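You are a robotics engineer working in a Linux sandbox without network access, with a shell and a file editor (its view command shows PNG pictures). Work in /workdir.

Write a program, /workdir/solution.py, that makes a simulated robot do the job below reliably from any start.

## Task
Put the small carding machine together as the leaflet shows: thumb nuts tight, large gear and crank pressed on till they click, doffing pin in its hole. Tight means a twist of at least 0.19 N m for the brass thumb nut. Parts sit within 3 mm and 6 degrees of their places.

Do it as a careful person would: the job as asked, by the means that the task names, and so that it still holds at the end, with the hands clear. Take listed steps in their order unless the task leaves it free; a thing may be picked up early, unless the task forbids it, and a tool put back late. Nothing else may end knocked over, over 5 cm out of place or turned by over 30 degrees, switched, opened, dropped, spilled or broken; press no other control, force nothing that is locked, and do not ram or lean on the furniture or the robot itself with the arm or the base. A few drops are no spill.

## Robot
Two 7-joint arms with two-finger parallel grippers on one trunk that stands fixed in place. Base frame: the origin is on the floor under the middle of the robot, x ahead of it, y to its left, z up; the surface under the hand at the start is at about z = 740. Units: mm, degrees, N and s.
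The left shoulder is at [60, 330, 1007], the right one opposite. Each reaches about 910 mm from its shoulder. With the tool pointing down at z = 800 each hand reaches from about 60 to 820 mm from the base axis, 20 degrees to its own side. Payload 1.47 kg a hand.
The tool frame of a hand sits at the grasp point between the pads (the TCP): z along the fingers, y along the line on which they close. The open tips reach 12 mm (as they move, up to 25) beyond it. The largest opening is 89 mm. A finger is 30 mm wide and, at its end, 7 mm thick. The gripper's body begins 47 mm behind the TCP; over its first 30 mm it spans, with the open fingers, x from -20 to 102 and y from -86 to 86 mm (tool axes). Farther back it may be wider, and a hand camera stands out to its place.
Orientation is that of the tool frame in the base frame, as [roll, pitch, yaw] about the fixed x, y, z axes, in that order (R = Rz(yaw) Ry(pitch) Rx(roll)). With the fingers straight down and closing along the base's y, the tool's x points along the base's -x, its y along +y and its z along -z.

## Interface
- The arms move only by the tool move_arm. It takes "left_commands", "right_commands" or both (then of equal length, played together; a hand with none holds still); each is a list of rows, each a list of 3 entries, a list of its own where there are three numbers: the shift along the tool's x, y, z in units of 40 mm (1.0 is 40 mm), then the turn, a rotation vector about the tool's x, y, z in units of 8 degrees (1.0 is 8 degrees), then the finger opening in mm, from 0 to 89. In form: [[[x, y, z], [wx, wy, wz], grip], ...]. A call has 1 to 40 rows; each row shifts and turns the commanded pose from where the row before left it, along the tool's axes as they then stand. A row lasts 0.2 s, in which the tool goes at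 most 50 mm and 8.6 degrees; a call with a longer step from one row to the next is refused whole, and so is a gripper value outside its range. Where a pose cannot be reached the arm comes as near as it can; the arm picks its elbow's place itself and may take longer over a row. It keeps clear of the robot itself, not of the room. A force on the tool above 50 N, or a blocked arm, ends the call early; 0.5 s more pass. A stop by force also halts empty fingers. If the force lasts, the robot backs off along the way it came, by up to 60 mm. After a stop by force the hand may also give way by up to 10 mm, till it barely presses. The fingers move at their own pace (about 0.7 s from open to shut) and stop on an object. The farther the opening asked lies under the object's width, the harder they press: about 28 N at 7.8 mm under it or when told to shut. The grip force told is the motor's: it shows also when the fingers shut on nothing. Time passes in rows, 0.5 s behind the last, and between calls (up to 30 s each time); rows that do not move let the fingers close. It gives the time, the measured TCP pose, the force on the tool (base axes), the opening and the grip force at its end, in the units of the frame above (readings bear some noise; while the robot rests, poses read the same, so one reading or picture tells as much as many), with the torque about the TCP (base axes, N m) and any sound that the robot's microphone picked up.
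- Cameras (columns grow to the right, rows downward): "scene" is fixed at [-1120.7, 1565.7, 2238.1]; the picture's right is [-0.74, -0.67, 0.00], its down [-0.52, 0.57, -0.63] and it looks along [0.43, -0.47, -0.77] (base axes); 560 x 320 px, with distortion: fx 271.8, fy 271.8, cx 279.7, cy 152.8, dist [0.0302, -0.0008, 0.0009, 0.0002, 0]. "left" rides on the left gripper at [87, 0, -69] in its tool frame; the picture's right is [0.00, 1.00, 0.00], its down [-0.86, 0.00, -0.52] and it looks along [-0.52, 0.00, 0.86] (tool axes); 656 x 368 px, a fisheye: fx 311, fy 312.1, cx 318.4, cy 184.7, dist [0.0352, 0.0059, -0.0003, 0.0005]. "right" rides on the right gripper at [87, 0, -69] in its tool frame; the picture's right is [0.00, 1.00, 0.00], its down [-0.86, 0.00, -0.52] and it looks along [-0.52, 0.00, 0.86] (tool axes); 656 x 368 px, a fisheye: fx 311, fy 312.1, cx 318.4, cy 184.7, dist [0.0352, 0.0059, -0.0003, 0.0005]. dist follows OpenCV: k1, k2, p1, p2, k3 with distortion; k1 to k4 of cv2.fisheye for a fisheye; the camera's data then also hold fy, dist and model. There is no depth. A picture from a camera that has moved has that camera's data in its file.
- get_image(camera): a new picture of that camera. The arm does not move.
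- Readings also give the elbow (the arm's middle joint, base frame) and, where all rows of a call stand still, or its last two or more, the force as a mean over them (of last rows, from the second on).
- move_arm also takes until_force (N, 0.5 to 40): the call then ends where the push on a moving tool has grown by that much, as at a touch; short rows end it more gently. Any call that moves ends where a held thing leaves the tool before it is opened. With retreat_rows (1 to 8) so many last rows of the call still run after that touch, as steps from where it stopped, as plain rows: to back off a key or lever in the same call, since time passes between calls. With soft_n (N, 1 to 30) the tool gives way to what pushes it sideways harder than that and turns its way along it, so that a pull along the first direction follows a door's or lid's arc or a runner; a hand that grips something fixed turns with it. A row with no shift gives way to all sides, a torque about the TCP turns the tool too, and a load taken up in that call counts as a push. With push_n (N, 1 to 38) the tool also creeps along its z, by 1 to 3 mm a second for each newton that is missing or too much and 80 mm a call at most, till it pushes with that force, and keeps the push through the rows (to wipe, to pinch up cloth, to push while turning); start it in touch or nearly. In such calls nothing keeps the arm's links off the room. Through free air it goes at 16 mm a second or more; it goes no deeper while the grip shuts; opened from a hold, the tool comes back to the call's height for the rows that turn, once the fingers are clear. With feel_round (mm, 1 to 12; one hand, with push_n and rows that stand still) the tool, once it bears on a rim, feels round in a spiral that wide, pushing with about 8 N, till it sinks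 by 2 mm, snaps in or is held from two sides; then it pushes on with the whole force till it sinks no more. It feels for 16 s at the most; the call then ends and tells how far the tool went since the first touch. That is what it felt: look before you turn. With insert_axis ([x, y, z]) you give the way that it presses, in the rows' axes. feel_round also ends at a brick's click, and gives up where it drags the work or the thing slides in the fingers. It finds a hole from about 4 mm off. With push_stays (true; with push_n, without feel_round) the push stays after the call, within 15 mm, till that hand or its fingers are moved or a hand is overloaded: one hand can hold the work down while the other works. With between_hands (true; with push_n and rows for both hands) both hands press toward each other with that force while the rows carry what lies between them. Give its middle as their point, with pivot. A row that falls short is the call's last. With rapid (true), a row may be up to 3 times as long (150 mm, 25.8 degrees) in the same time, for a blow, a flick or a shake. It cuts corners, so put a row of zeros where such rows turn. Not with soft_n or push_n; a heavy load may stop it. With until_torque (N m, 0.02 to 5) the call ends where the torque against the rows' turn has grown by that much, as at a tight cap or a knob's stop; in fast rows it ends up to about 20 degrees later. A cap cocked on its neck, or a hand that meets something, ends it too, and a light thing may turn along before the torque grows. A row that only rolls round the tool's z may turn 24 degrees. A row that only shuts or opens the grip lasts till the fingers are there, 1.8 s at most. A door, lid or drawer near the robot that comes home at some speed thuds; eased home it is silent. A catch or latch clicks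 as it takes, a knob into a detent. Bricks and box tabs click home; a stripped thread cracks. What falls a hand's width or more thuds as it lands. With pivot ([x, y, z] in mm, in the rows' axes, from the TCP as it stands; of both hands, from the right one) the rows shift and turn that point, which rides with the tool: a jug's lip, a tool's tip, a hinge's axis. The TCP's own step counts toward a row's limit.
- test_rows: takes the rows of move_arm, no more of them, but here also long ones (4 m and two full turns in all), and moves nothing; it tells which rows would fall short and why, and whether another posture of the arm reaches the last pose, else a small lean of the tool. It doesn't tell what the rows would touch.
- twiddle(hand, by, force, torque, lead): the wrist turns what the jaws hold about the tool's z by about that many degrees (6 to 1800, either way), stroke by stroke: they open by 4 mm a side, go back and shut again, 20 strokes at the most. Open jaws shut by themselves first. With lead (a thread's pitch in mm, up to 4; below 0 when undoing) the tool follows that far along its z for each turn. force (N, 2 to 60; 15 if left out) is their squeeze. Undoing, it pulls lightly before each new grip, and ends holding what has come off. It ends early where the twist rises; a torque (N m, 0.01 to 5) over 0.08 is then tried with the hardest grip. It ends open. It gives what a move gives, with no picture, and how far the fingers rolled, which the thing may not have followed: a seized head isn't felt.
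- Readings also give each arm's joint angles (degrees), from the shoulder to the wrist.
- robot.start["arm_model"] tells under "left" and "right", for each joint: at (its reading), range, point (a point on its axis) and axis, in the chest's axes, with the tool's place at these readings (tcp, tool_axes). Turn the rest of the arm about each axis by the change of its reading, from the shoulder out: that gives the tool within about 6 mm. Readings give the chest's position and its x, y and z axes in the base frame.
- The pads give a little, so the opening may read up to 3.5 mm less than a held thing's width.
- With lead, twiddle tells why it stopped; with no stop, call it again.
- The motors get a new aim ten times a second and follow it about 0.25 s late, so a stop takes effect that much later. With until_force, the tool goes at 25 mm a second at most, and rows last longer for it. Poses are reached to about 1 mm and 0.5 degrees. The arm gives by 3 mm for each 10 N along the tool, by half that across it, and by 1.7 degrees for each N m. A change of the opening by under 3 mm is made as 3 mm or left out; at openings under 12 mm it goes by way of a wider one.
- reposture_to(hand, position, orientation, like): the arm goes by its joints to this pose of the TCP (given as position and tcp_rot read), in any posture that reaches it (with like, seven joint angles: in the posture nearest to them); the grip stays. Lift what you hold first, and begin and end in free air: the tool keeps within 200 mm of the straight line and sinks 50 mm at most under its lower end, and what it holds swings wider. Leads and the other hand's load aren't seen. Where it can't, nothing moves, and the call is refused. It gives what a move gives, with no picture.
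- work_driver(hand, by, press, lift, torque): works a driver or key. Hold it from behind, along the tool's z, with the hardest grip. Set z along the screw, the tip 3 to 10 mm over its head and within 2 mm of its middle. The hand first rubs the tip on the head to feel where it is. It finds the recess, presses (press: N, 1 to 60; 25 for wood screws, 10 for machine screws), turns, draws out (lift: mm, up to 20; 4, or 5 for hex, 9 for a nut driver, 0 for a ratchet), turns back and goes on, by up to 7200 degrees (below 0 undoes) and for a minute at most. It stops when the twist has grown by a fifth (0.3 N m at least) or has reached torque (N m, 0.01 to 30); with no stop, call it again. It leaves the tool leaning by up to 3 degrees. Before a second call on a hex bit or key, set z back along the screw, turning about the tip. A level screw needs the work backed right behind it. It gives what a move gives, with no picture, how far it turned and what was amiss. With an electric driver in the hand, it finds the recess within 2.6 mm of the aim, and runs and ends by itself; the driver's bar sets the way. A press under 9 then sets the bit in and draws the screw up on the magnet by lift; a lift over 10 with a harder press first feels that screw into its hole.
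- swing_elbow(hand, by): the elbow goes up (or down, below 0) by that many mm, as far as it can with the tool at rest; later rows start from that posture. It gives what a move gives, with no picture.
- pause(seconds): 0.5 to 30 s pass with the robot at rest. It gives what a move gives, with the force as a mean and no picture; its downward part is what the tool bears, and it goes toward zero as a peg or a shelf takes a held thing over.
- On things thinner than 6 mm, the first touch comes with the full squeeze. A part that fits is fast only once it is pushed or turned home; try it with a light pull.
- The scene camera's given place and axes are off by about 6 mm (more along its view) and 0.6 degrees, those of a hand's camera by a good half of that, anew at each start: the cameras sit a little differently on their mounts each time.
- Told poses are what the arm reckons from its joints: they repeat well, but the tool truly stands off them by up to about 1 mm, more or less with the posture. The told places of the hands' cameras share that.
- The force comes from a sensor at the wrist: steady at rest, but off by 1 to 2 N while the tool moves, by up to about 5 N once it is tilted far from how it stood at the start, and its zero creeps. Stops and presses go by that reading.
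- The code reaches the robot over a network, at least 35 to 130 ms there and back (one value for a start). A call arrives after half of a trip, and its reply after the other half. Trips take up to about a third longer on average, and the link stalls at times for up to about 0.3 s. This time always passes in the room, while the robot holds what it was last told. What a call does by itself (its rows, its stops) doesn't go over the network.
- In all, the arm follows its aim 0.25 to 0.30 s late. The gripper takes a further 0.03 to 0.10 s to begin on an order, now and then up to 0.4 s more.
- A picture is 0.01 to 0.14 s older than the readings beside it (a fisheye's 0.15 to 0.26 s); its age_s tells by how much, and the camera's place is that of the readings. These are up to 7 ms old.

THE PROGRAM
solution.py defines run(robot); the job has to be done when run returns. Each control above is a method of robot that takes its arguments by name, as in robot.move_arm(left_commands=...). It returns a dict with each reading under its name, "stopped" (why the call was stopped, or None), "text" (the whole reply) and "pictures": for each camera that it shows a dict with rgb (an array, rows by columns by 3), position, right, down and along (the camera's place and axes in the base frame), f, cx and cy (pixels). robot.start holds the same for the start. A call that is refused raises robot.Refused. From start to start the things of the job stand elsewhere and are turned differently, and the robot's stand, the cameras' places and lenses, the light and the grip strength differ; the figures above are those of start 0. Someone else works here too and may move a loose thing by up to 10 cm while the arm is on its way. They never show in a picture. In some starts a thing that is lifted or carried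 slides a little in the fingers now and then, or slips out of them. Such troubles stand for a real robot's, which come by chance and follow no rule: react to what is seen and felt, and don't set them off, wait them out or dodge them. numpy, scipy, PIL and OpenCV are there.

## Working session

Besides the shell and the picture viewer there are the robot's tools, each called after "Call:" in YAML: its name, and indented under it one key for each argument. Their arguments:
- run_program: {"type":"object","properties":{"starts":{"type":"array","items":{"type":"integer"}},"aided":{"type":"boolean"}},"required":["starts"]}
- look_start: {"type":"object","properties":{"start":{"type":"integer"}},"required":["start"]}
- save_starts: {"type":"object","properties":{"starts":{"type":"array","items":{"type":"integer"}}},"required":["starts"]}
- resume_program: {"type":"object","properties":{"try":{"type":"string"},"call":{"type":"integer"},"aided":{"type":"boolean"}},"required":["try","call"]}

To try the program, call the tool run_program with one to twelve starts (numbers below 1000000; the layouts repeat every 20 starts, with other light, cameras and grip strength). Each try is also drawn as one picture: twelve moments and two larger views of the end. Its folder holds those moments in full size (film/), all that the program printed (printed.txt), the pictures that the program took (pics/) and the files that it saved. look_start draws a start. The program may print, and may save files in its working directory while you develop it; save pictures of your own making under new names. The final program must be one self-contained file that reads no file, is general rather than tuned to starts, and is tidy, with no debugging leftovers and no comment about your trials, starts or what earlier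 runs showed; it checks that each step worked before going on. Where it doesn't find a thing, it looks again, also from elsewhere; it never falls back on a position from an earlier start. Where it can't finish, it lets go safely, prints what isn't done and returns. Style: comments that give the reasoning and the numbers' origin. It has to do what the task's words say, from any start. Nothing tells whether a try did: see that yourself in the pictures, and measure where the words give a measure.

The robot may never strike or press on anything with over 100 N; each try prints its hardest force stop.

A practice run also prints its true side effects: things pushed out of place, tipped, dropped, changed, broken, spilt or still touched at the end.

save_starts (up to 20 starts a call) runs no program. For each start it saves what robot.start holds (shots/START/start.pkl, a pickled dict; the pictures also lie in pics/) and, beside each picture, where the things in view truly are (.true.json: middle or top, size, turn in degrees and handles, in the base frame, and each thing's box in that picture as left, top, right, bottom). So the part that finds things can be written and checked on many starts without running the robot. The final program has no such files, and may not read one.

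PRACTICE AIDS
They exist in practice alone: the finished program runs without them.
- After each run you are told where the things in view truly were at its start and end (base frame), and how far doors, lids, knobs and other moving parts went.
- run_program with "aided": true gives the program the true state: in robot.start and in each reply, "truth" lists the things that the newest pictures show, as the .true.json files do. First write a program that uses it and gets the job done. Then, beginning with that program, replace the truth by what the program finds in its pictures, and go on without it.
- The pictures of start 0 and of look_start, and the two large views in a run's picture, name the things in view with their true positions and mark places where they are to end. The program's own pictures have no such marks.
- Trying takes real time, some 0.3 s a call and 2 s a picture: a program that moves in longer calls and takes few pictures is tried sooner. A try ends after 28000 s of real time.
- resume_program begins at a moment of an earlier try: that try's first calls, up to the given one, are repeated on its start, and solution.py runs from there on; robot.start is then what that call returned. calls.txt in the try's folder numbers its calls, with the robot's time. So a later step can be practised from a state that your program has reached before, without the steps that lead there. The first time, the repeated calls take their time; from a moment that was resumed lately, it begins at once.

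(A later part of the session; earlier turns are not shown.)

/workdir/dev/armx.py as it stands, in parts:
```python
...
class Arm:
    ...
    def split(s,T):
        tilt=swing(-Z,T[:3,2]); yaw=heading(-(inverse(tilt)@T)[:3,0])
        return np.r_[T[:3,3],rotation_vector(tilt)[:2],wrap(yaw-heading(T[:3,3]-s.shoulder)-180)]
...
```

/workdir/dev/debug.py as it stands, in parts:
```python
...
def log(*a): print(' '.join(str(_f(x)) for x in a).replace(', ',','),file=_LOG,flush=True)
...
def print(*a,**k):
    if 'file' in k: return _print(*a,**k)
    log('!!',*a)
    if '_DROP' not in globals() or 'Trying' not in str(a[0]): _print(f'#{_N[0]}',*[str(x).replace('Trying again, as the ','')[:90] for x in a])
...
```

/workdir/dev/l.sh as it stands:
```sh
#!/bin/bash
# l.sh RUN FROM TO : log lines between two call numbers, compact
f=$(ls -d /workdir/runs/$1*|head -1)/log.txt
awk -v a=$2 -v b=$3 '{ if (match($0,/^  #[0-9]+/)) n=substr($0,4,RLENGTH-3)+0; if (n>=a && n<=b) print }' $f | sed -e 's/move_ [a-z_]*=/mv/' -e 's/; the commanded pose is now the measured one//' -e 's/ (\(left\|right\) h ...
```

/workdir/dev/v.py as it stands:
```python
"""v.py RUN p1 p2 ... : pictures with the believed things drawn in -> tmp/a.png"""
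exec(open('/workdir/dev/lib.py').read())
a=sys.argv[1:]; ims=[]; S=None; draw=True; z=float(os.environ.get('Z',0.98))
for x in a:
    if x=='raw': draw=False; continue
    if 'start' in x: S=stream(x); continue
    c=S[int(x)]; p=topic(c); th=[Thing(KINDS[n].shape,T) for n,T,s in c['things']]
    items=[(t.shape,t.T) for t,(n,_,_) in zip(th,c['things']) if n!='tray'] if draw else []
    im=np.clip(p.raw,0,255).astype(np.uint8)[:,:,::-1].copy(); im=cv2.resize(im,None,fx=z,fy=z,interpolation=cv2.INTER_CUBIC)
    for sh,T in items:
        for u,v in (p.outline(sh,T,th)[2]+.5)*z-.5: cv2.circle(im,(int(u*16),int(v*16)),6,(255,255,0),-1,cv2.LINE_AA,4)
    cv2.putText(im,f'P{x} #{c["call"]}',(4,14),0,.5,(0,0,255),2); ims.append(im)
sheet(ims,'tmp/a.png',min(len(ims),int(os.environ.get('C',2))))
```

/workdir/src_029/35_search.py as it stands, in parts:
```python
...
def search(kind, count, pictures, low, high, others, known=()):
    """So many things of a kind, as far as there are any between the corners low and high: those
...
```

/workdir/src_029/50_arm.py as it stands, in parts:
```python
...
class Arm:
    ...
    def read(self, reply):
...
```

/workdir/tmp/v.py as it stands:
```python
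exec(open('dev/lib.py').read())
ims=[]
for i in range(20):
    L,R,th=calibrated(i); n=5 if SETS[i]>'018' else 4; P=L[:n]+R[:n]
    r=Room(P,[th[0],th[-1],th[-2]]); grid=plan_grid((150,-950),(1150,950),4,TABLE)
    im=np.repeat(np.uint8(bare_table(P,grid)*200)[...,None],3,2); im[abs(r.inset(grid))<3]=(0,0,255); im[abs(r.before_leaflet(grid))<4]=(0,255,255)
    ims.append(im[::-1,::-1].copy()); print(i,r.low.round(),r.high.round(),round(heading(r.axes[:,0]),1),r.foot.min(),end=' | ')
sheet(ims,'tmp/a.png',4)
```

```bash
cd /workdir; W=190 dev/l.sh 029_start196 660 840 | head -150
```

```text
  #660 t1138 r mv2 [622.4,-32.5,1038] [180,-0.2,63] F [1.5,0.8,-0.3] w 13.3 0 q [29,36,-3,54,2,89,-36]
  #662 t1141 r repos [622.4,-32.2,1037.4] [180,-0.1,-7.1] F [1.5,0.8,-0.2] w 13.3 0.1 q [29,37,-1,54,1,89,35]
  #663 t1142 r mv2 [622.5,-32.3,1037.5] [180,-0.1,-7] F [1.4,0.8,-0.3] w 13.3 0.1 q [28,37,-1,54,1,89,35]
refit drum True <[656.7,-22.1,842.6] hx178.6 z[0.015,0.61,0.793]> by [-1,0.2,-1.8,-0.5,0,-0.1] w 0.55 [0.48,0.6]
  #665 t1165 r repos [621.3,-23.3,1033.3] [163,-2.1,19.2] F [1,1.2,0.1] w 13.3 0.1 q [36,40,-2,51,-16,92,16]
  #666 t1166 r repos [619.8,-16.6,1029.2] [148.9,2,42] F [1,1.1,-0.4] w 13.3 0.1 q [42,34,-2,65,-30,83,2]
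  #667 t1167 r repos [618.7,-10.4,1025.9] [138.6,10.2,60.5] F [0.6,0.9,-1] w 13.3 0 q [45,28,-2,79,-43,73,-8]
  #668 t1168 r repos [616.6,-3,1023.5] [130.9,20.7,77.5] F [0.9,0.5,-0.9] w 13.3 0 q [47,22,-2,92,-58,63,-16]
  #669 t1170 r repos [615.6,4.1,1019.4] [131.5,44,99.4] F [0.5,0.3,-0.8] w 13.3 0 q [48,20,-3,100,-73,57,-33]
  #670 t1171 r repos [613.9,11,1015.8] [151.9,64.3,137.6] F [0.6,0,-0.8] w 13.3 0 q [47,16,-4,108,-88,49,-50]
  #671 t1172 r repos [612.1,19,1012] [-145.1,64,-140.8] F [0.5,-0.4,-0.8] w 13.3 0 q [40,13,-1,113,-104,36,-72]
  #672 t1173 r repos [611.6,25,1009] [-127.4,46.4,-107.4] F [0.8,-0.3,-0.8] w 13.3 0 q [37,12,-2,112,-110,22,-95]
  #673 t1174 r repos [611.1,25.7,938.1] [-127.3,46.3,-107.4] F [1,-0.3,-0.6] w 13.3 0.1 q [37,19,-1,113,-124,27,-80]
  #674 t1176 r mv2 [610.9,25.2,938.4] [-127.3,46.3,-107.4] F [0.9,-0.3,-0.7] w 19.2 0.1 q [37,19,-1,113,-123,27,-80]
refit drum True <[656.7,-22,843.1] hx178.5 z[0.016,0.61,0.792]> by [-0,0.1,0.4,-0,0,-0.1] w 0.48 [0.47,0.58,0.25]
  #676 t1177 r mv3 [632.8,29.2,929.3] [-126.8,46,-107.1] F [0.8,-0.4,-0.8] w 19.2 0 q [36,23,-1,109,-124,26,-80]
  #677 t1179 r mv7 until_f=5 [650.6,33.6,920.5] [-126.8,46,-107.1] F [0.9,-0.2,-0.9] w 19.2 0 q [35,27,-1,104,-125,25,-80]
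  #678 t1180 r mv2 [650.8,32.6,920.9] [-126.6,46,-107.1] F [1.7,-1.9,0.7] w 7.7 28.1 q [35,27,-1,104,-125,25,-80]
  #679 t1184 r mv13 until_f=15 [650.7,33.2,955] [-127.1,46.4,-107.3] F [0.9,-0.3,-5.2] w 7.7 27.8 q [35,24,-2,104,-119,23,-86]
fetched drum right final False tilt 65.42 goal <[634.5,-245,794] hx-90 z[-1,0,0]>
  #680 t1186 r mv5 [650.8,34.2,1043.9] [-127.1,46.4,-107.3] F [1,-0.3,-4.8] w 7.7 28.1 q [35,16,-3,103,-100,19,-107]
  #681 t1187 r repos [650.7,33,1043.7] [-127.1,46.3,-107.3] F [1,-0.5,-4.8] w 7.7 27.7 q [35,16,-3,103,-100,19,-107]
  #682 t1188 r mv3 [651,33.9,1087.7] [-127.1,46.4,-107.3] F [0.8,-0.4,-4.8] w 7.7 27.8 q [34,14,-2,102,-89,19,-119]
  #683 t1189 r repos [651.3,33,1087.7] [-127.1,46.3,-107.3] F [0.7,-0.4,-4.9] w 7.7 28.4 q [34,14,-2,102,-89,18,-119]
  #684 t1191 r mv4 [650.1,32.8,1147] [-127,46.3,-107.3] F [0.7,-0.5,-4.9] w 7.7 27.9 q [33,10,0,100,-74,20,-135]
  #685 t1192 r repos [650.5,33,1146.7] [-127.1,46.3,-107.3] F [0.9,-0.5,-5] w 7.7 27.6 q [33,10,0,100,-74,20,-135]
  #686 t1193 r mv3 [650.6,33.7,1190.3] [-127.1,46.4,-107.3] F [1.1,-0.5,-5.1] w 7.7 27.9 q [32,9,2,96,-64,23,-146]
  #687 t1194 r repos [650.7,33.6,1190.2] [-127.1,46.3,-107.3] F [1,-0.4,-5.1] w 7.7 27.9 q [32,9,2,96,-64,23,-146]
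  #688 t1195 r mv3 [651.2,32.3,1235.4] [-127.1,46.4,-107.4] F [0.9,-0.3,-5.1] w 7.7 28.2 q [30,8,4,92,-54,26,-156]
  #689 t1196 r repos [650.5,33.8,1235.4] [-127.1,46.4,-107.3] F [0.8,-0.5,-5] w 7.7 27.9 q [31,8,4,92,-55,27,-156]
  #690 t1198 r mv8 [638.3,1.6,1235] [-159.8,55.8,-155.6] F [0.8,-0.1,-4.8] w 7.7 28.1 q [33,7,4,88,-49,43,-132]
  #691 t1199 r repos [638.4,1.5,1234.9] [-159.8,55.8,-155.6] F [0.8,-0.2,-4.8] w 7.7 28 q [33,7,4,88,-49,43,-132]
  #692 t1201 r mv7 [627.1,-25.2,1235.7] [169.6,48.3,160.5] F [1.1,0.2,-4.7] w 7.7 28 q [34,8,4,82,-39,56,-115]
  #693 t1202 r repos [627.5,-25.1,1235.5] [169.6,48.3,160.6] F [0.8,0.2,-4.7] w 7.7 28.3 q [34,8,4,82,-39,56,-115]
  #694 t1205 r mv9 [613.6,-62,1235.4] [155.3,26.2,125.8] F [0.9,0.1,-4.3] w 7.7 28.1 q [31,10,3,73,-25,71,-95]
  #695 t1206 r repos [614.1,-61.6,1235.1] [154.8,26,125.7] F [1,0.3,-4.4] w 7.7 27.7 q [31,10,3,73,-25,70,-95]
  #696 t1208 r mv9 [599.8,-97.3,1236.5] [155.3,0.2,100.8] F [1.4,0.2,-0.2] w 0 21.9 q [26,9,0,70,-7,77,-75] heard: thud,thud STOP 9: the held thing left the tool
!! Trying again,as the right arm did not get through: stopped in row 9: the held thing left the tool.
  #697 t1209 r mv2 [599.7,-97.3,1236.3] [155.4,0.2,100.8] F [1.4,0.3,-0.3] w 11.9 0.2 q [26,9,0,70,-7,77,-75]
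  #698 t1212 r mv11 until_f=10 [581.6,-100.5,1277] [155.4,0.2,100.8] F [1.3,0.3,-0.1] w 11.9 0 q [26,10,1,61,-7,85,-75]
  #699 t1213 r repos [572.5,-69.6,1177] [164.9,0.9,107.2] F [1.6,0.3,-0.5] w 11.9 0.1 q [26,11,3,74,-4,81,-78]
  #700 t1215 r repos [558.5,-22.7,1020] [-180,0.1,116.5] F [1.5,1,-0.2] w 11.9 0 q [30,22,2,79,-1,78,-84]
  #701 t1218 r mv6 [558.2,-23.1,949.9] [-180,0.1,116.5] F [1.4,0.8,-0.1] w 11.9 0.1 q [30,23,2,90,-1,68,-84]
  #703 t1222 r repos [558.4,-22.5,949.7] [180,0.2,-53.5] F [1.2,0.8,-0.2] w 11.9 0 q [33,23,-2,89,1,68,84]
  #704 t1223 r mv2 [558.3,-22.6,949.9] [180,0.2,-53.4] F [1.3,0.9,0] w 11.9 0 q [33,23,-2,89,1,68,84]
frame right True <[558.3,-22.9,740] hx0.5 z[0,0,1]> by [-0,-0.2,-0,0,0,-0.1] w 0.73
  #706 t1225 r repos [595.9,-34,950.5] [179.9,0.1,-71.1] F [1.5,1,0] w 11.9 0.1 q [29,29,0,80,0,71,100]
  #707 t1226 r mv2 [595.9,-34,950.5] [180,0.1,-71] F [1.4,1,-0.1] w 11.9 0.1 q [29,29,0,81,0,71,100]
  #709 t1229 r repos [595.8,-33.9,950.4] [180,0,29] F [1.4,0.7,0] w 11.9 0.1 q [28,29,1,81,-1,71,0]
  #710 t1230 r mv2 [595.9,-33.9,950.4] [179.9,0,28.9] F [1.5,0.6,0.1] w 11.9 0.1 q [28,29,1,81,-1,71,0]
  #712 t1233 r repos [595.7,-34,950.4] [179.8,0,128.8] F [1.3,0.8,-0.1] w 11.9 0.1 q [27,29,3,81,-2,70,-99]
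  #713 t1234 r mv2 [595.7,-33.9,950.3] [179.8,0,128.7] F [1.3,0.9,-0.1] w 11.9 0.1 q [27,29,3,81,-2,70,-99]
refit drum False <[595.6,-19.6,794] hx0 z[0,-1,0]> by [0,0,0,0,0,0] w 0.48 [0.05,0.09,0.08]
  #715 t1250 r repos [548.2,-89.8,999] [179.9,-0.2,107.9] F [1.5,1.1,0] w 11.9 0.1 q [26,13,0,95,0,72,-82]
  #716 t1251 r repos [491.9,-155.1,1054.9] [179.6,0,83.1] F [1.1,1,-0.1] w 11.9 0 q [25,-3,-3,106,0,77,-61]
  #717 t1253 r repos [428.3,-230.2,1120.3] [179.9,-0.4,55.5] F [1.4,1.1,-0.3] w 11.9 0 q [14,-18,1,110,0,88,-41]
  #718 t1254 r repos [355.9,-314.4,1193.4] [179.8,-0.1,24.3] F [1.5,0.6,-0.2] w 11.9 0.2 q [3,-29,0,106,0,103,-21]
  #719 t1255 r repos [299.7,-379.1,1249.9] [179.9,-0.2,-0.1] F [1.3,0.8,-0.4] w 11.9 0 q [-11,-32,0,97,0,114,-11]
  #720 t1257 r mv2 [300,-380.2,1249.8] [179.8,-0.1,0.1] F [1.4,1,0] w 11.9 0.1 q [-11,-32,0,97,0,114,-11]
  #721 t1258 l repos [350.9,340.3,1224.5] [179.8,0.2,0] F [0.4,0.3,-0.5] w 11.9 0.1 q [-2,-27,0,99,0,108,-2]
  #722 t1259 l repos [400.2,300.3,1199.4] [179.8,0.2,0] F [-0.1,-0.1,0] w 11.9 0 q [5,-20,0,98,0,102,5]
  #723 t1261 l mv6 [400.4,299.9,1130.2] [-179.8,0,0] F [0.1,0.1,-0.3] w 11.9 0 q [4,-25,0,114,0,91,5]
  #724 t1264 l repos [380,250.2,1130] [179.9,0.2,-135.1] F [0,-0.1,-0.5] w 11.9 0.1 q [16,-27,-1,116,-1,91,-120]
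  #725 t1266 l pause seconds=0.5 [379.8,249.9,1130] [179.9,0.2,-135] F [-0.2,0.1,-0.6] w 11.9 0 q [15,-27,-1,116,-1,91,-120]
  #727 t1268 l repos [479.8,129.5,1129.6] [-180,0.2,-89.9] F [-0.3,0.2,-0.1] w 11.9 0 q [22,-1,3,91,0,90,-64]
  #728 t1269 l pause seconds=0.5 [479.5,130,1129.7] [-180,0.2,-90] F [-0.4,0.1,0] w 11.9 0.1 q [22,-1,3,92,0,90,-64]
  #730 t1271 l repos [620.4,240.5,1129.8] [179.9,0.3,-0.1] F [-0.1,0,-0.5] w 11.9 0.1 q [10,23,-1,60,0,98,9]
  #731 t1272 l pause seconds=0.5 [620,240.1,1130] [179.9,0.2,-0.2] F [0,0,-0.2] w 11.9 0.1 q [10,23,-1,60,0,98,9]
  #733 t1275 l repos [479.9,330.6,1129.8] [-179.9,0.2,90] F [-0.2,0.1,-0.2] w 11.9 0 q [-1,-10,0,101,0,89,90]
  #734 t1276 l pause seconds=0.5 [480.3,330.3,1129.9] [-179.9,0.2,89.9] F [0,-0.1,-0.2] w 11.9 0.1 q [-1,-10,0,101,0,89,90]
  #736 t1278 l repos [379.6,300.7,1129.6] [-180,0.1,135.3] F [-0.1,-0.1,-0.2] w 11.9 0 q [6,-29,-1,117,0,92,141]
  #737 t1279 l pause seconds=0.5 [379.9,300.5,1129.5] [-180,0.1,135.1] F [0,0,-0.4] w 11.9 0.1 q [6,-29,-1,117,0,92,141]
  #739 t1283 l repos [359.7,330.4,1130.4] [179.8,0.1,0] F [0.1,0.1,-0.2] w 11.9 0 q [0,-33,0,120,0,93,0]
  #740 t1285 l repos [407.9,245.1,1103.5] [179.9,0,11.8] F [0,0.3,-0.1] w 11.9 0 q [13,-23,1,117,0,86,25]
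  #741 t1287 l repos [462.1,148,1073.6] [180,0.1,25.4] F [0.1,0,-0.4] w 11.9 0.1 q [22,-7,2,107,0,80,49]
  #742 t1288 l repos [503.4,75.2,1050.8] [179.9,0,35.8] F [0.1,0.1,-0.1] w 11.9 0.1 q [24,6,6,96,-1,78,66]
  #743 t1290 l repos [537.3,13.9,1031.3] [-179.8,0.2,44.5] F [0.1,-0.3,-0.6] w 11.9 0 q [33,19,1,81,0,79,78]
  #744 t1291 l repos [558.3,-21.8,1020.4] [180,0,49.7] F [-0.3,-0.1,-0.3] w 11.9 0.2 q [35,28,1,70,0,82,85]
  #745 t1293 l mv6 [557.5,-24.3,949.6] [180,0,49.7] F [0,0.1,-0.2] w 11.9 0 q [35,29,1,81,0,70,85]
  #747 t1298 l repos [558.6,-22.7,950.3] [-179.9,-0.1,-120.3] F [-0.1,0.1,-0.5] w 11.9 0.1 q [34,28,2,81,-1,70,-84]
  #748 t1299 l mv2 [558.6,-22.7,950.3] [-179.9,-0.1,-120.2] F [0,-0.1,-0.6] w 11.9 0 q [34,28,2,81,-1,70,-84]
  #750 t1301 l repos [559.8,52.9,950.4] [-179.9,-0.1,-65.6] F [0.2,-0.2,-0.3] w 11.9 0 q [28,20,2,94,-1,66,-36]
  #751 t1303 l repos [563.1,161.2,949.9] [-179.9,-0.1,12.5] F [-0.2,0,-0.2] w 11.9 0 q [20,12,-2,104,0,63,31]
  #752 t1305 l repos [565.2,268.5,950.5] [-179.9,0,90.2] F [0.3,0,-0.3] w 11.9 0 q [7,8,0,110,0,62,97]
  #753 t1306 l mv2 [565.2,268.9,950.5] [-179.9,0,90.1] F [0.1,0,-0.3] w 11.9 0 q [7,8,0,110,0,62,97]
  #755 t1308 l repos [610.7,246,950.4] [-179.7,0.2,39.1] F [0.2,0,-0.4] w 11.9 0 q [9,18,0,97,0,66,48]
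  #756 t1310 l repos [645.3,228.8,950.1] [-179.8,0.2,0.2] F [-0.1,0,-0.5] w 11.9 0 q [9,25,1,86,0,69,10]
  #757 t1311 l mv2 [645.2,228.8,950] [-179.9,0.2,0.3] F [-0.2,0,-0.5] w 11.9 0 q [9,25,1,86,0,69,10]
  #759 t1313 l repos [606.6,195.3,950.2] [-179.8,0.1,-42.9] F [0.1,-0.1,-0.4] w 11.9 0 q [13,19,2,96,-1,66,-29]
  #760 t1315 l repos [564.9,158.9,949.7] [180,0.1,-89.9] F [0,0.2,-0.2] w 11.9 0 q [17,13,2,104,-1,63,-71]
  #761 t1316 l mv2 [565.4,159.3,949.8] [-179.9,0.1,-89.9] F [0.1,0.2,-0.2] w 11.9 0 q [17,13,2,104,-1,63,-71]
  #763 t1318 l repos [524.9,209.7,949.7] [-179.9,0.1,-140.1] F [0.1,0.3,-0.4] w 11.9 0.1 q [11,3,4,116,0,60,-125]
  #764 t1319 l mv2 [525,209.3,950.2] [-179.9,0.1,-140] F [0.2,0.2,-0.4] w 11.9 0.1 q [11,3,4,116,0,61,-125]
  #766 t1321 l repos [468.8,252.4,1025.6] [-179.9,0.2,-105.1] F [-0.1,0,-0.5] w 11.9 0.1 q [8,-12,2,120,0,72,-95]
  #767 t1322 l repos [405.9,299.6,1108.6] [-179.7,0.1,-66.2] F [0.1,-0.3,0.2] w 11.9 0 q [1,-25,3,118,1,87,-62]
  #768 t1324 l repos [349.5,342.5,1183.4] [179.9,-0.2,-31] F [-0.1,0.1,-0.7] w 11.9 0.1 q [-3,-31,0,110,0,102,-34]
  #769 t1325 l repos [300,380.1,1250.4] [179.9,-0.2,0] F [-0.3,0.1,-0.4] w 11.9 0 q [-12,-32,0,97,0,114,-12]
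  #770 t1326 l mv2 [300.1,379.8,1250] [179.9,-0.1,-0.1] F [-0.1,-0.1,-0.8] w 11.9 0 q [-12,-32,0,97,0,115,-12]
  #771 t1327 r repos [350,-339.7,1224.9] [179.8,0,0.1] F [0.8,0.6,-0.2] w 11.9 0 q [-1,-27,0,99,0,108,-2]
  #772 t1328 r repos [400.2,-299.9,1199.5] [179.7,0.1,0.1] F [1.1,0.9,0.2] w 11.9 0.1 q [5,-20,0,98,0,102,5]
  #773 t1330 r mv6 [400.1,-300.1,1130.5] [-179.7,0,0.1] F [1,0.6,-0.2] w 11.9 0.1 q [5,-25,0,114,0,91,5]
  #774 t1333 r repos [379.8,-249.7,1129.7] [180,0,134.9] F [1.2,0.7,-0.2] w 11.9 0 q [16,-27,-1,116,-1,91,-120]
  #775 t1334 r pause seconds=0.5 [379.9,-249.8,1129.7] [-180,0,134.8] F [1.2,0.6,-0.1] w 11.9 0.1 q [16,-27,-1,116,-1,91,-120]
  #777 t1336 r repos [480.4,-129.8,1130.7] [-179.9,0,89.8] F [1.4,0.7,-0.3] w 11.9 0.1 q [22,-1,3,91,0,90,-64]
  #778 t1338 r pause seconds=0.5 [480.1,-130,1130.5] [-179.9,0,89.9] F [1.2,0.6,-0.3] w 11.9 0 q [22,-1,3,91,0,90,-64]
  #780 t1340 r repos [619.9,-240,1129.8] [-179.9,-0.2,0.1] F [0.7,0.5,-0.5] w 11.9 0 q [10,22,-2,61,1,97,9]
  #781 t1341 r pause seconds=0.5 [619.9,-240.1,1129.9] [-179.8,-0.2,0.1] F [1.1,0.6,-0.2] w 11.9 0.1 q [10,22,-2,61,1,97,9]
  #783 t1344 r repos [479.4,-330.2,1129.8] [-179.8,0.2,-89.8] F [1.5,0.5,-0.6] w 11.9 0 q [4,-10,-4,101,0,89,90]
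  #784 t1345 r pause seconds=0.5 [479.7,-330,1130.2] [-179.8,0.1,-89.7] F [1.2,0.7,-0.4] w 11.9 0.2 q [4,-10,-4,101,0,89,90]
  #786 t1347 r repos [379.7,-300.1,1130.3] [-179.7,0.2,-135.2] F [0.9,0.7,-0.2] w 11.9 0 q [6,-29,0,117,0,92,141]
  #787 t1348 r pause seconds=0.5 [379.9,-299.9,1130.2] [-179.9,0,-135] F [1.2,0.8,-0.3] w 11.9 0.2 q [6,-29,0,117,0,92,141]
  #789 t1352 r repos [359.4,-330.2,1129.9] [-179.8,0,0] F [1.1,0.8,-0.4] w 11.9 0 q [0,-33,0,120,0,93,0]
  #790 t1354 r repos [420.4,-235.3,1096.2] [-180,-0.2,-16.5] F [1.1,0.5,-0.5] w 11.9 0.1 q [14,-20,0,116,0,84,31]
  #791 t1356 r repos [474,-153.8,1067.2] [-179.8,-0.1,-30.9] F [1,0.7,-0.6] w 11.9 0.1 q [21,-6,2,107,0,79,54]
  #792 t1357 r repos [527.4,-70.3,1037.1] [179.9,-0.1,-45.1] F [0.9,0.6,-0.9] w 11.9 0 q [24,11,5,92,-1,77,75]
  #793 t1358 r repos [558.2,-23.6,1020.4] [179.7,-0.1,-53.5] F [1.2,1,-0.9] w 11.9 0 q [31,22,0,79,0,79,85]
  #794 t1360 r mv6 [558.6,-21.9,948.9] [-179.7,0,-53.4] F [1.1,0.8,-0.4] w 11.9 0.1 q [31,23,0,90,0,67,85]
  #796 t1365 r repos [558.2,-22.9,949.9] [179.9,-0.1,116.5] F [1.2,0.8,-0.3] w 11.9 0 q [31,23,1,90,0,67,-85]
  #797 t1366 r mv2 [558.2,-22.9,949.9] [179.9,-0.1,116.4] F [1.2,0.8,-0.2] w 11.9 0 q [31,23,1,90,0,67,-85]
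  #799 t1368 r repos [566,-142.4,950.3] [179.9,-0.3,64.7] F [1.3,1.1,-0.5] w 11.9 0 q [21,14,-1,102,0,63,-44]
  #800 t1370 r repos [573.6,-262.4,950.3] [180,0,13.1] F [1.2,0.9,-0.5] w 11.9 0 q [9,10,-2,108,0,62,-6]
  #801 t1371 r repos [581.5,-381.4,949.7] [179.9,0.1,-38.4] F [1.4,0.7,-0.2] w 11.9 0.1 q [-2,11,-4,106,1,63,32]
  #802 t1373 r repos [589.6,-501.3,949.8] [179.8,0.1,-89.9] F [0.8,0.8,-0.1] w 11.9 0 q [-17,18,-1,97,0,65,72]
  #803 t1374 r mv2 [589.2,-501.1,949.9] [179.8,0.1,-89.7] F [1,1,-0.3] w 11.9 0.1 q [-17,17,-1,98,0,65,72]
  #805 t1376 r repos [634.6,-478.6,949.6] [179.8,0.2,-38.9] F [1.2,0.9,-0.5] w 11.9 0 q [-14,25,-1,86,0,69,24]
  #806 t1378 r repos [669.6,-461,950.1] [179.8,-0.2,0.1] F [1.4,0.9,-0.3] w 11.9 0.1 q [-12,31,0,77,0,72,-12]
  #807 t1379 r mv2 [669.4,-461,950.1] [179.8,-0.2,0] F [1.1,0.9,-0.2] w 11.9 0 q [-12,31,0,77,0,72,-12]
  #809 t1381 r repos [631.2,-427.1,949.9] [179.7,-0.2,43.2] F [1.2,0.7,-0.2] w 11.9 0 q [-10,22,0,92,0,66,-53]
  #810 t1382 r repos [588.9,-391,949.8] [179.9,-0.1,90] F [1.3,0.9,-0.4] w 11.9 0 q [-8,13,2,104,0,63,-96]
  #811 t1384 r mv2 [589.1,-391.1,949.7] [180,-0.1,89.9] F [1.3,0.8,-0.4] w 11.9 0 q [-8,13,2,104,0,63,-96]
  #813 t1386 r repos [549.4,-440.8,950.2] [179.8,-0.1,140.2] F [1.3,1,-0.7] w 11.9 0.1 q [-16,7,3,112,0,62,-153]
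  #814 t1387 r mv2 [549.6,-440.8,950.1] [179.8,-0.1,140] F [1.3,1,-0.5] w 11.9 0 q [-16,7,3,111,0,62,-153]
frame right True <[558.1,-22.8,740] hx0.5 z[0,0,1]> by [-0.2,0.1,0,-0,-0,0] w 0.7
found frame <[558.1,-22.8,740] hx0.5 z[0,0,1]> 0.7
found tray <[595.2,229.1,740] hx0.7 z[0,0,1]> 0.57
found tray <[619.1,-460.7,740] hx4.9 z[-0,0,1]> 0.55
found large gear <[517.1,-410.9,746.5] hx-0 z[0.001,-0.008,1]> 0.61
found small gear <[543.5,-517.4,746.2] hx-0 z[0.002,0.008,1]> 0.64
found roller <[692.8,-389.1,768] hx-85.1 z[-0.996,-0.086,0.001]> 0.44
found crank <[487.4,-512.4,745.7] hx-84.4 z[-0.005,0.013,1]> 0.62
found brush <[682.6,244.3,747] hx90.8 z[-0.001,0,1]> 0.68
found rail <[624.1,333.3,753.3] hx0.8 z[0.003,0.045,0.999]> 0.66
found rail <[624.6,289.8,752.9] hx0.8 z[-0.001,-0.008,1]> 0.63
found rack <[586.8,154.9,746.3] hx0.8 z[-0.016,0.004,1]> 0.58
found pin <[586.8,121.7,745.2] hx0 z[0.033,-0.031,0.999]> 0.53
found post <[586,193.8,760.2] hx0 z[-0,0.004,1]> 0.65
found post <[586.5,157.7,760.5] hx0 z[-0.001,0.005,1]> 0.62
found nut <[461.4,343.9,746.4] hx-105.1 z[-0.005,-0.061,0.998]> 0.72
found nut <[456.8,229.2,745.9] hx0 z[0.007,0.005,1]> 0.62
found nut <[457.8,179,746.5] hx-0 z[-0.008,0.014,1]> 0.59
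```

```bash
cd /workdir; ls runs/029_start199; W=200 dev/l.sh 029_start199 895 1505 | grep -v '^  #' | grep -E 'nut|!!|frame' | head -60; grep -n 'image' runs/029_start199/log.txt | awk '$2+0==0' | sed -n 1,400p | awk '{print $2,$4,$5,$6}' | awk -F'[# ]' '$2>840 && $2<990' | tr '\n' ';'
```

```text
calls.txt
film
film.png
log.txt
pics
pics.stream
printed.txt
solution.py
state_180.pkl
state_221.pkl
state_262.pkl
state_303.pkl
state_342.pkl
state_474.pkl
state_554.pkl
state_599.pkl
state_654.pkl
state_692.pkl
state_736.pkl
state_782.pkl
state_824.pkl
state_86.pkl
frame right True <[454.6,124.8,740] hx5.8 z[0,-0,1]> by [-0.8,-0.3,-0,0,0,0] w 0.6
found frame <[454.6,124.8,740] hx5.8 z[0,-0,1]> 0.6
!! Trying again,as no nut was found.
frame right True <[454.4,124.7,740] hx5.8 z[0,-0,1]> by [-0.2,-0.1,-0,0,-0,0] w 0.6
found frame <[454.4,124.7,740] hx5.8 z[0,-0,1]> 0.6
!! Trying again,as no nut was found.
frame right True <[454.4,124.2,740] hx5.8 z[0,-0,1]> by [0,-0.5,-0,-0,-0,0] w 0.59
found frame <[454.4,124.2,740] hx5.8 z[0,-0,1]> 0.59
!! Trying again,as no nut was found.
frame right True <[454.5,124.9,740] hx5.9 z[0,-0,1]> by [0.1,0.6,-0,0,0,0] w 0.6
found frame <[454.5,124.9,740] hx5.9 z[0,-0,1]> 0.6
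found nut <[541.5,564.8,740.3] hx-83.7 z[-0.994,-0.109,0.018]> 0.43
frame left True <[455.1,124.5,740] hx5.7 z[0,-0,1]> by [0.6,-0.3,0,0,0,-0.2] w 0.63
refit nut False <[541.5,564.8,740.3] hx-83.7 z[-0.994,-0.109,0.018]> by [0,0,0,0,0,0] w 0.43 [0.26,0.25]
refit nut False <[541.5,564.8,740.3] hx-83.7 z[-0.994,-0.109,0.018]> by [0,0,0,0,0,0] w 0.43 [0.34,0.32,0.36]
!! Trying again,as the nut is gone.
frame right True <[454.5,124.7,740] hx5.8 z[0,-0,1]> by [-0.7,0.2,-0,0,-0,0.2] w 0.6
found frame <[454.5,124.7,740] hx5.8 z[0,-0,1]> 0.6
!! Trying again,as no nut was found.
frame right True <[454.7,124.6,740] hx5.8 z[0,-0,1]> by [0.2,-0.1,-0,0,-0,-0] w 0.61
found frame <[454.7,124.6,740] hx5.8 z[0,-0,1]> 0.61
!! STOPPED at step 13 no nut was found
#845 left P139 None;#854 left P140 None;#857 left P141 None;#862 left P142 None;#865 left P143 None;#871 left P144 None;#874 left P145 None;#879 left P146 None;#882 left P147 None;#885 left P148 None;#888 left P149 None;#891 left P150 None;#899 left P151 None;#902 left P152 None;#905 left P153 None;#908 left P154 None;#911 left P155 None;#917 left P156 None;#920 left P157 None;#926 left P158 None;#929 left P159 None;#933 left P160 None;#936 left P161 None;#947 right P162 None;#950 right P163 None;#953 right P164 None;#956 right P165 None;#959 right P166 None;#967 right P167 None;#970 right P168 None;#976 right P169 None;#980 right P170 None;#983 right P171 None;#986 right P172 None;
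```

View /workdir/runs/029_start199/film.png

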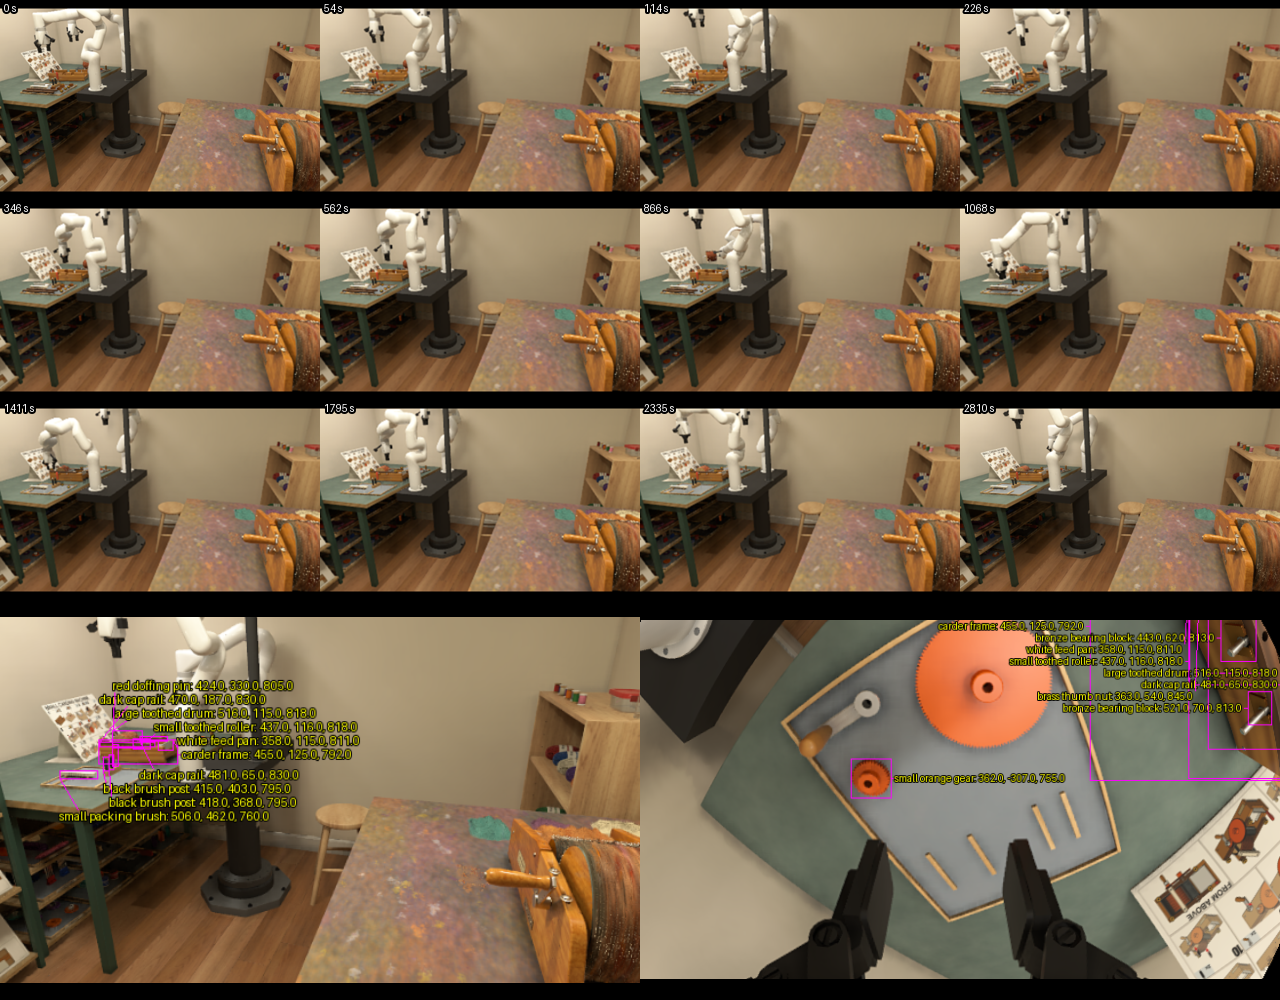

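```bash
cd /workdir; C=2 Z=1.0 python3 dev/v.py 029_start199 raw 139 141 142 143 148 150
```

```text
(no output)
```

View /workdir/tmp/a.png

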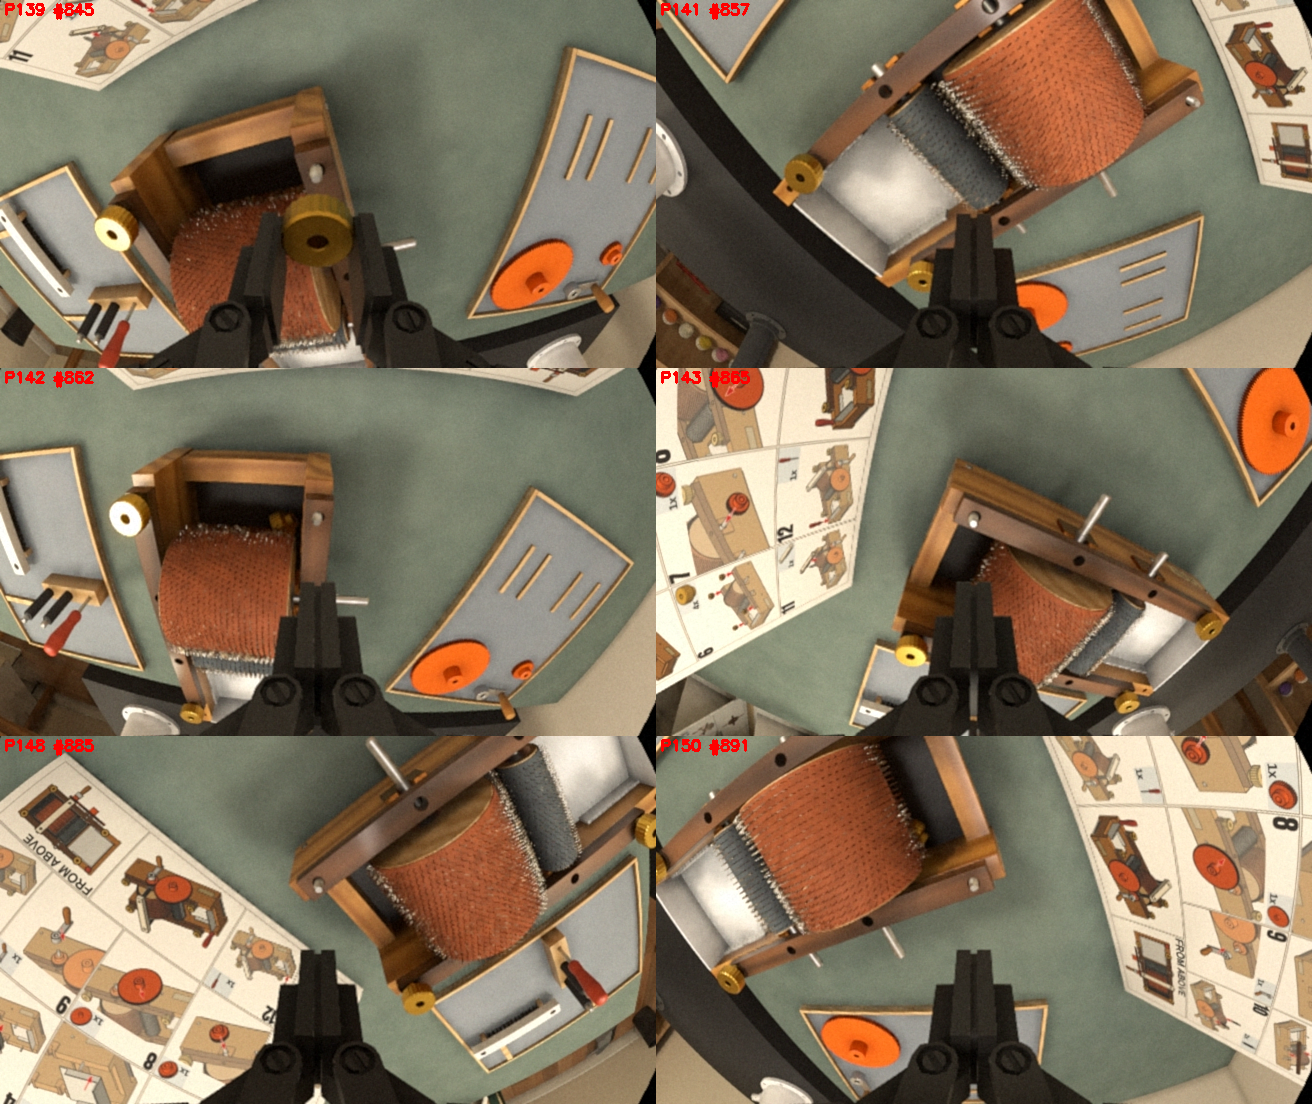

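```bash
cd /workdir; cat > tmp/nuts.py <<'EOF'
import glob,re,sys
for f in sorted(glob.glob('runs/02[789]*/log.txt')):
    L=open(f).read().split('\n')
    for i,l in enumerate(L):
        if l.startswith('hold nut'):
            out=[]
            for m in L[i+1:i+14]:
                if m.strip().startswith('rel'): out.append(re.sub(r'\s','',m)[3:].rsplit(',',3)[0]+']')
                elif 'feel_r' in m: out.append('FEEL')
                elif 'until_f' in m: out.append('touch' if 'STOP' in m else 'free')
                elif 'twidd' in m:
                    out.append('TW'+re.search(r'rolled: (\S+)',m).group(1)+('!' if 'nothing' in m or 'shut on' in m else ''))
                elif m.startswith(('frame','!!','confirm')): break
            print(f[5:17],*out[1:])
EOF
python3 tmp/nuts.py > tmp/nuts.txt; wc -l tmp/nuts.txt; grep -c FEEL tmp/nuts.txt; grep -v FEEL tmp/nuts.txt | awk '{print $2,$3}' | sed -e 's/\[.*,//' -e 's/\]//' | sort -k1,1 -k2,2n | uniq -c | tr '\n' ';' | tr -s ' '; echo; grep -E 'FEEL|!' tmp/nuts.txt; grep -n twidd runs/029_start199/log.txt | tail -1 | cut -c150-600
```

```text
125 tmp/nuts.txt
9
 1 free -0.4; 1 free -0.1; 2 free -0.0; 1 free 0.1; 5 free 0.2; 1 free 0.6; 1 free 0.7; 1 free 0.8; 1 touch -0.6; 1 touch -0.4; 2 touch -0.3; 6 touch -0.2; 6 touch -0.1; 4 touch -0.0; 2 touch 0.0; 15 touch 0.1; 12 touch 0.2; 8 touch 0.3; 12 touch 0.4; 8 touch 0.5; 10 touch 0.6; 3 touch 0.7; 5 touch 0.8; 1 touch 0.9; 1 touch 1.0; 1 touch 1.1; 3 touch 1.7; 2 touch 1.9;
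027_start140 touch [0.1,-0.1,2.4] FEEL [-1.1,1.9,-0.0] TW1010.0 TW920.0 TW207.0
027_start140 touch [0.2,-0.5,2.4] FEEL [-0.2,-0.3,0.4] TW1090.0 TW900.0 TW207.0
027_start141 touch [0.0,0.1,2.5] FEEL [-0.5,0.1,0.1] TW1150.0 TW900.0 TW108.0
027_start154 touch [0.5,0.1,2.6] FEEL [-0.4,0.3,-0.2] TW1080.0 TW920.0 TW134.0
027_start155 touch [0.5,0.2,2.9] FEEL [-0.1,-0.2,0.2] TW1090.0 TW900.0 TW133.0
028_start165 touch [0.2,0.2,2.6] FEEL [-0.4,0.1,0.7] TW960.0 TW900.0 TW284.0
028_start166 touch [-0.0,0.2,2.2] FEEL [0.0,0.3,0.1] TW1100.0 TW900.0 TW132.0
028_start176 touch [0.4,-0.1,4.9] FEEL [1.4,0.6,1.6] TW1110.0 TW900.0 TW135.0
029_start194 touch [0.5,-0.4,2.2] FEEL [-0.2,0.0,-0.2] TW1130.0 TW900.0 TW133.0
029_start199 touch [0.2,0.4,1.7] TW200.0!
,6,95,-3,57,-2] ely 262 fingers rolled: 200.0 strokes: 2 stopped: the grip shut on nothing
```

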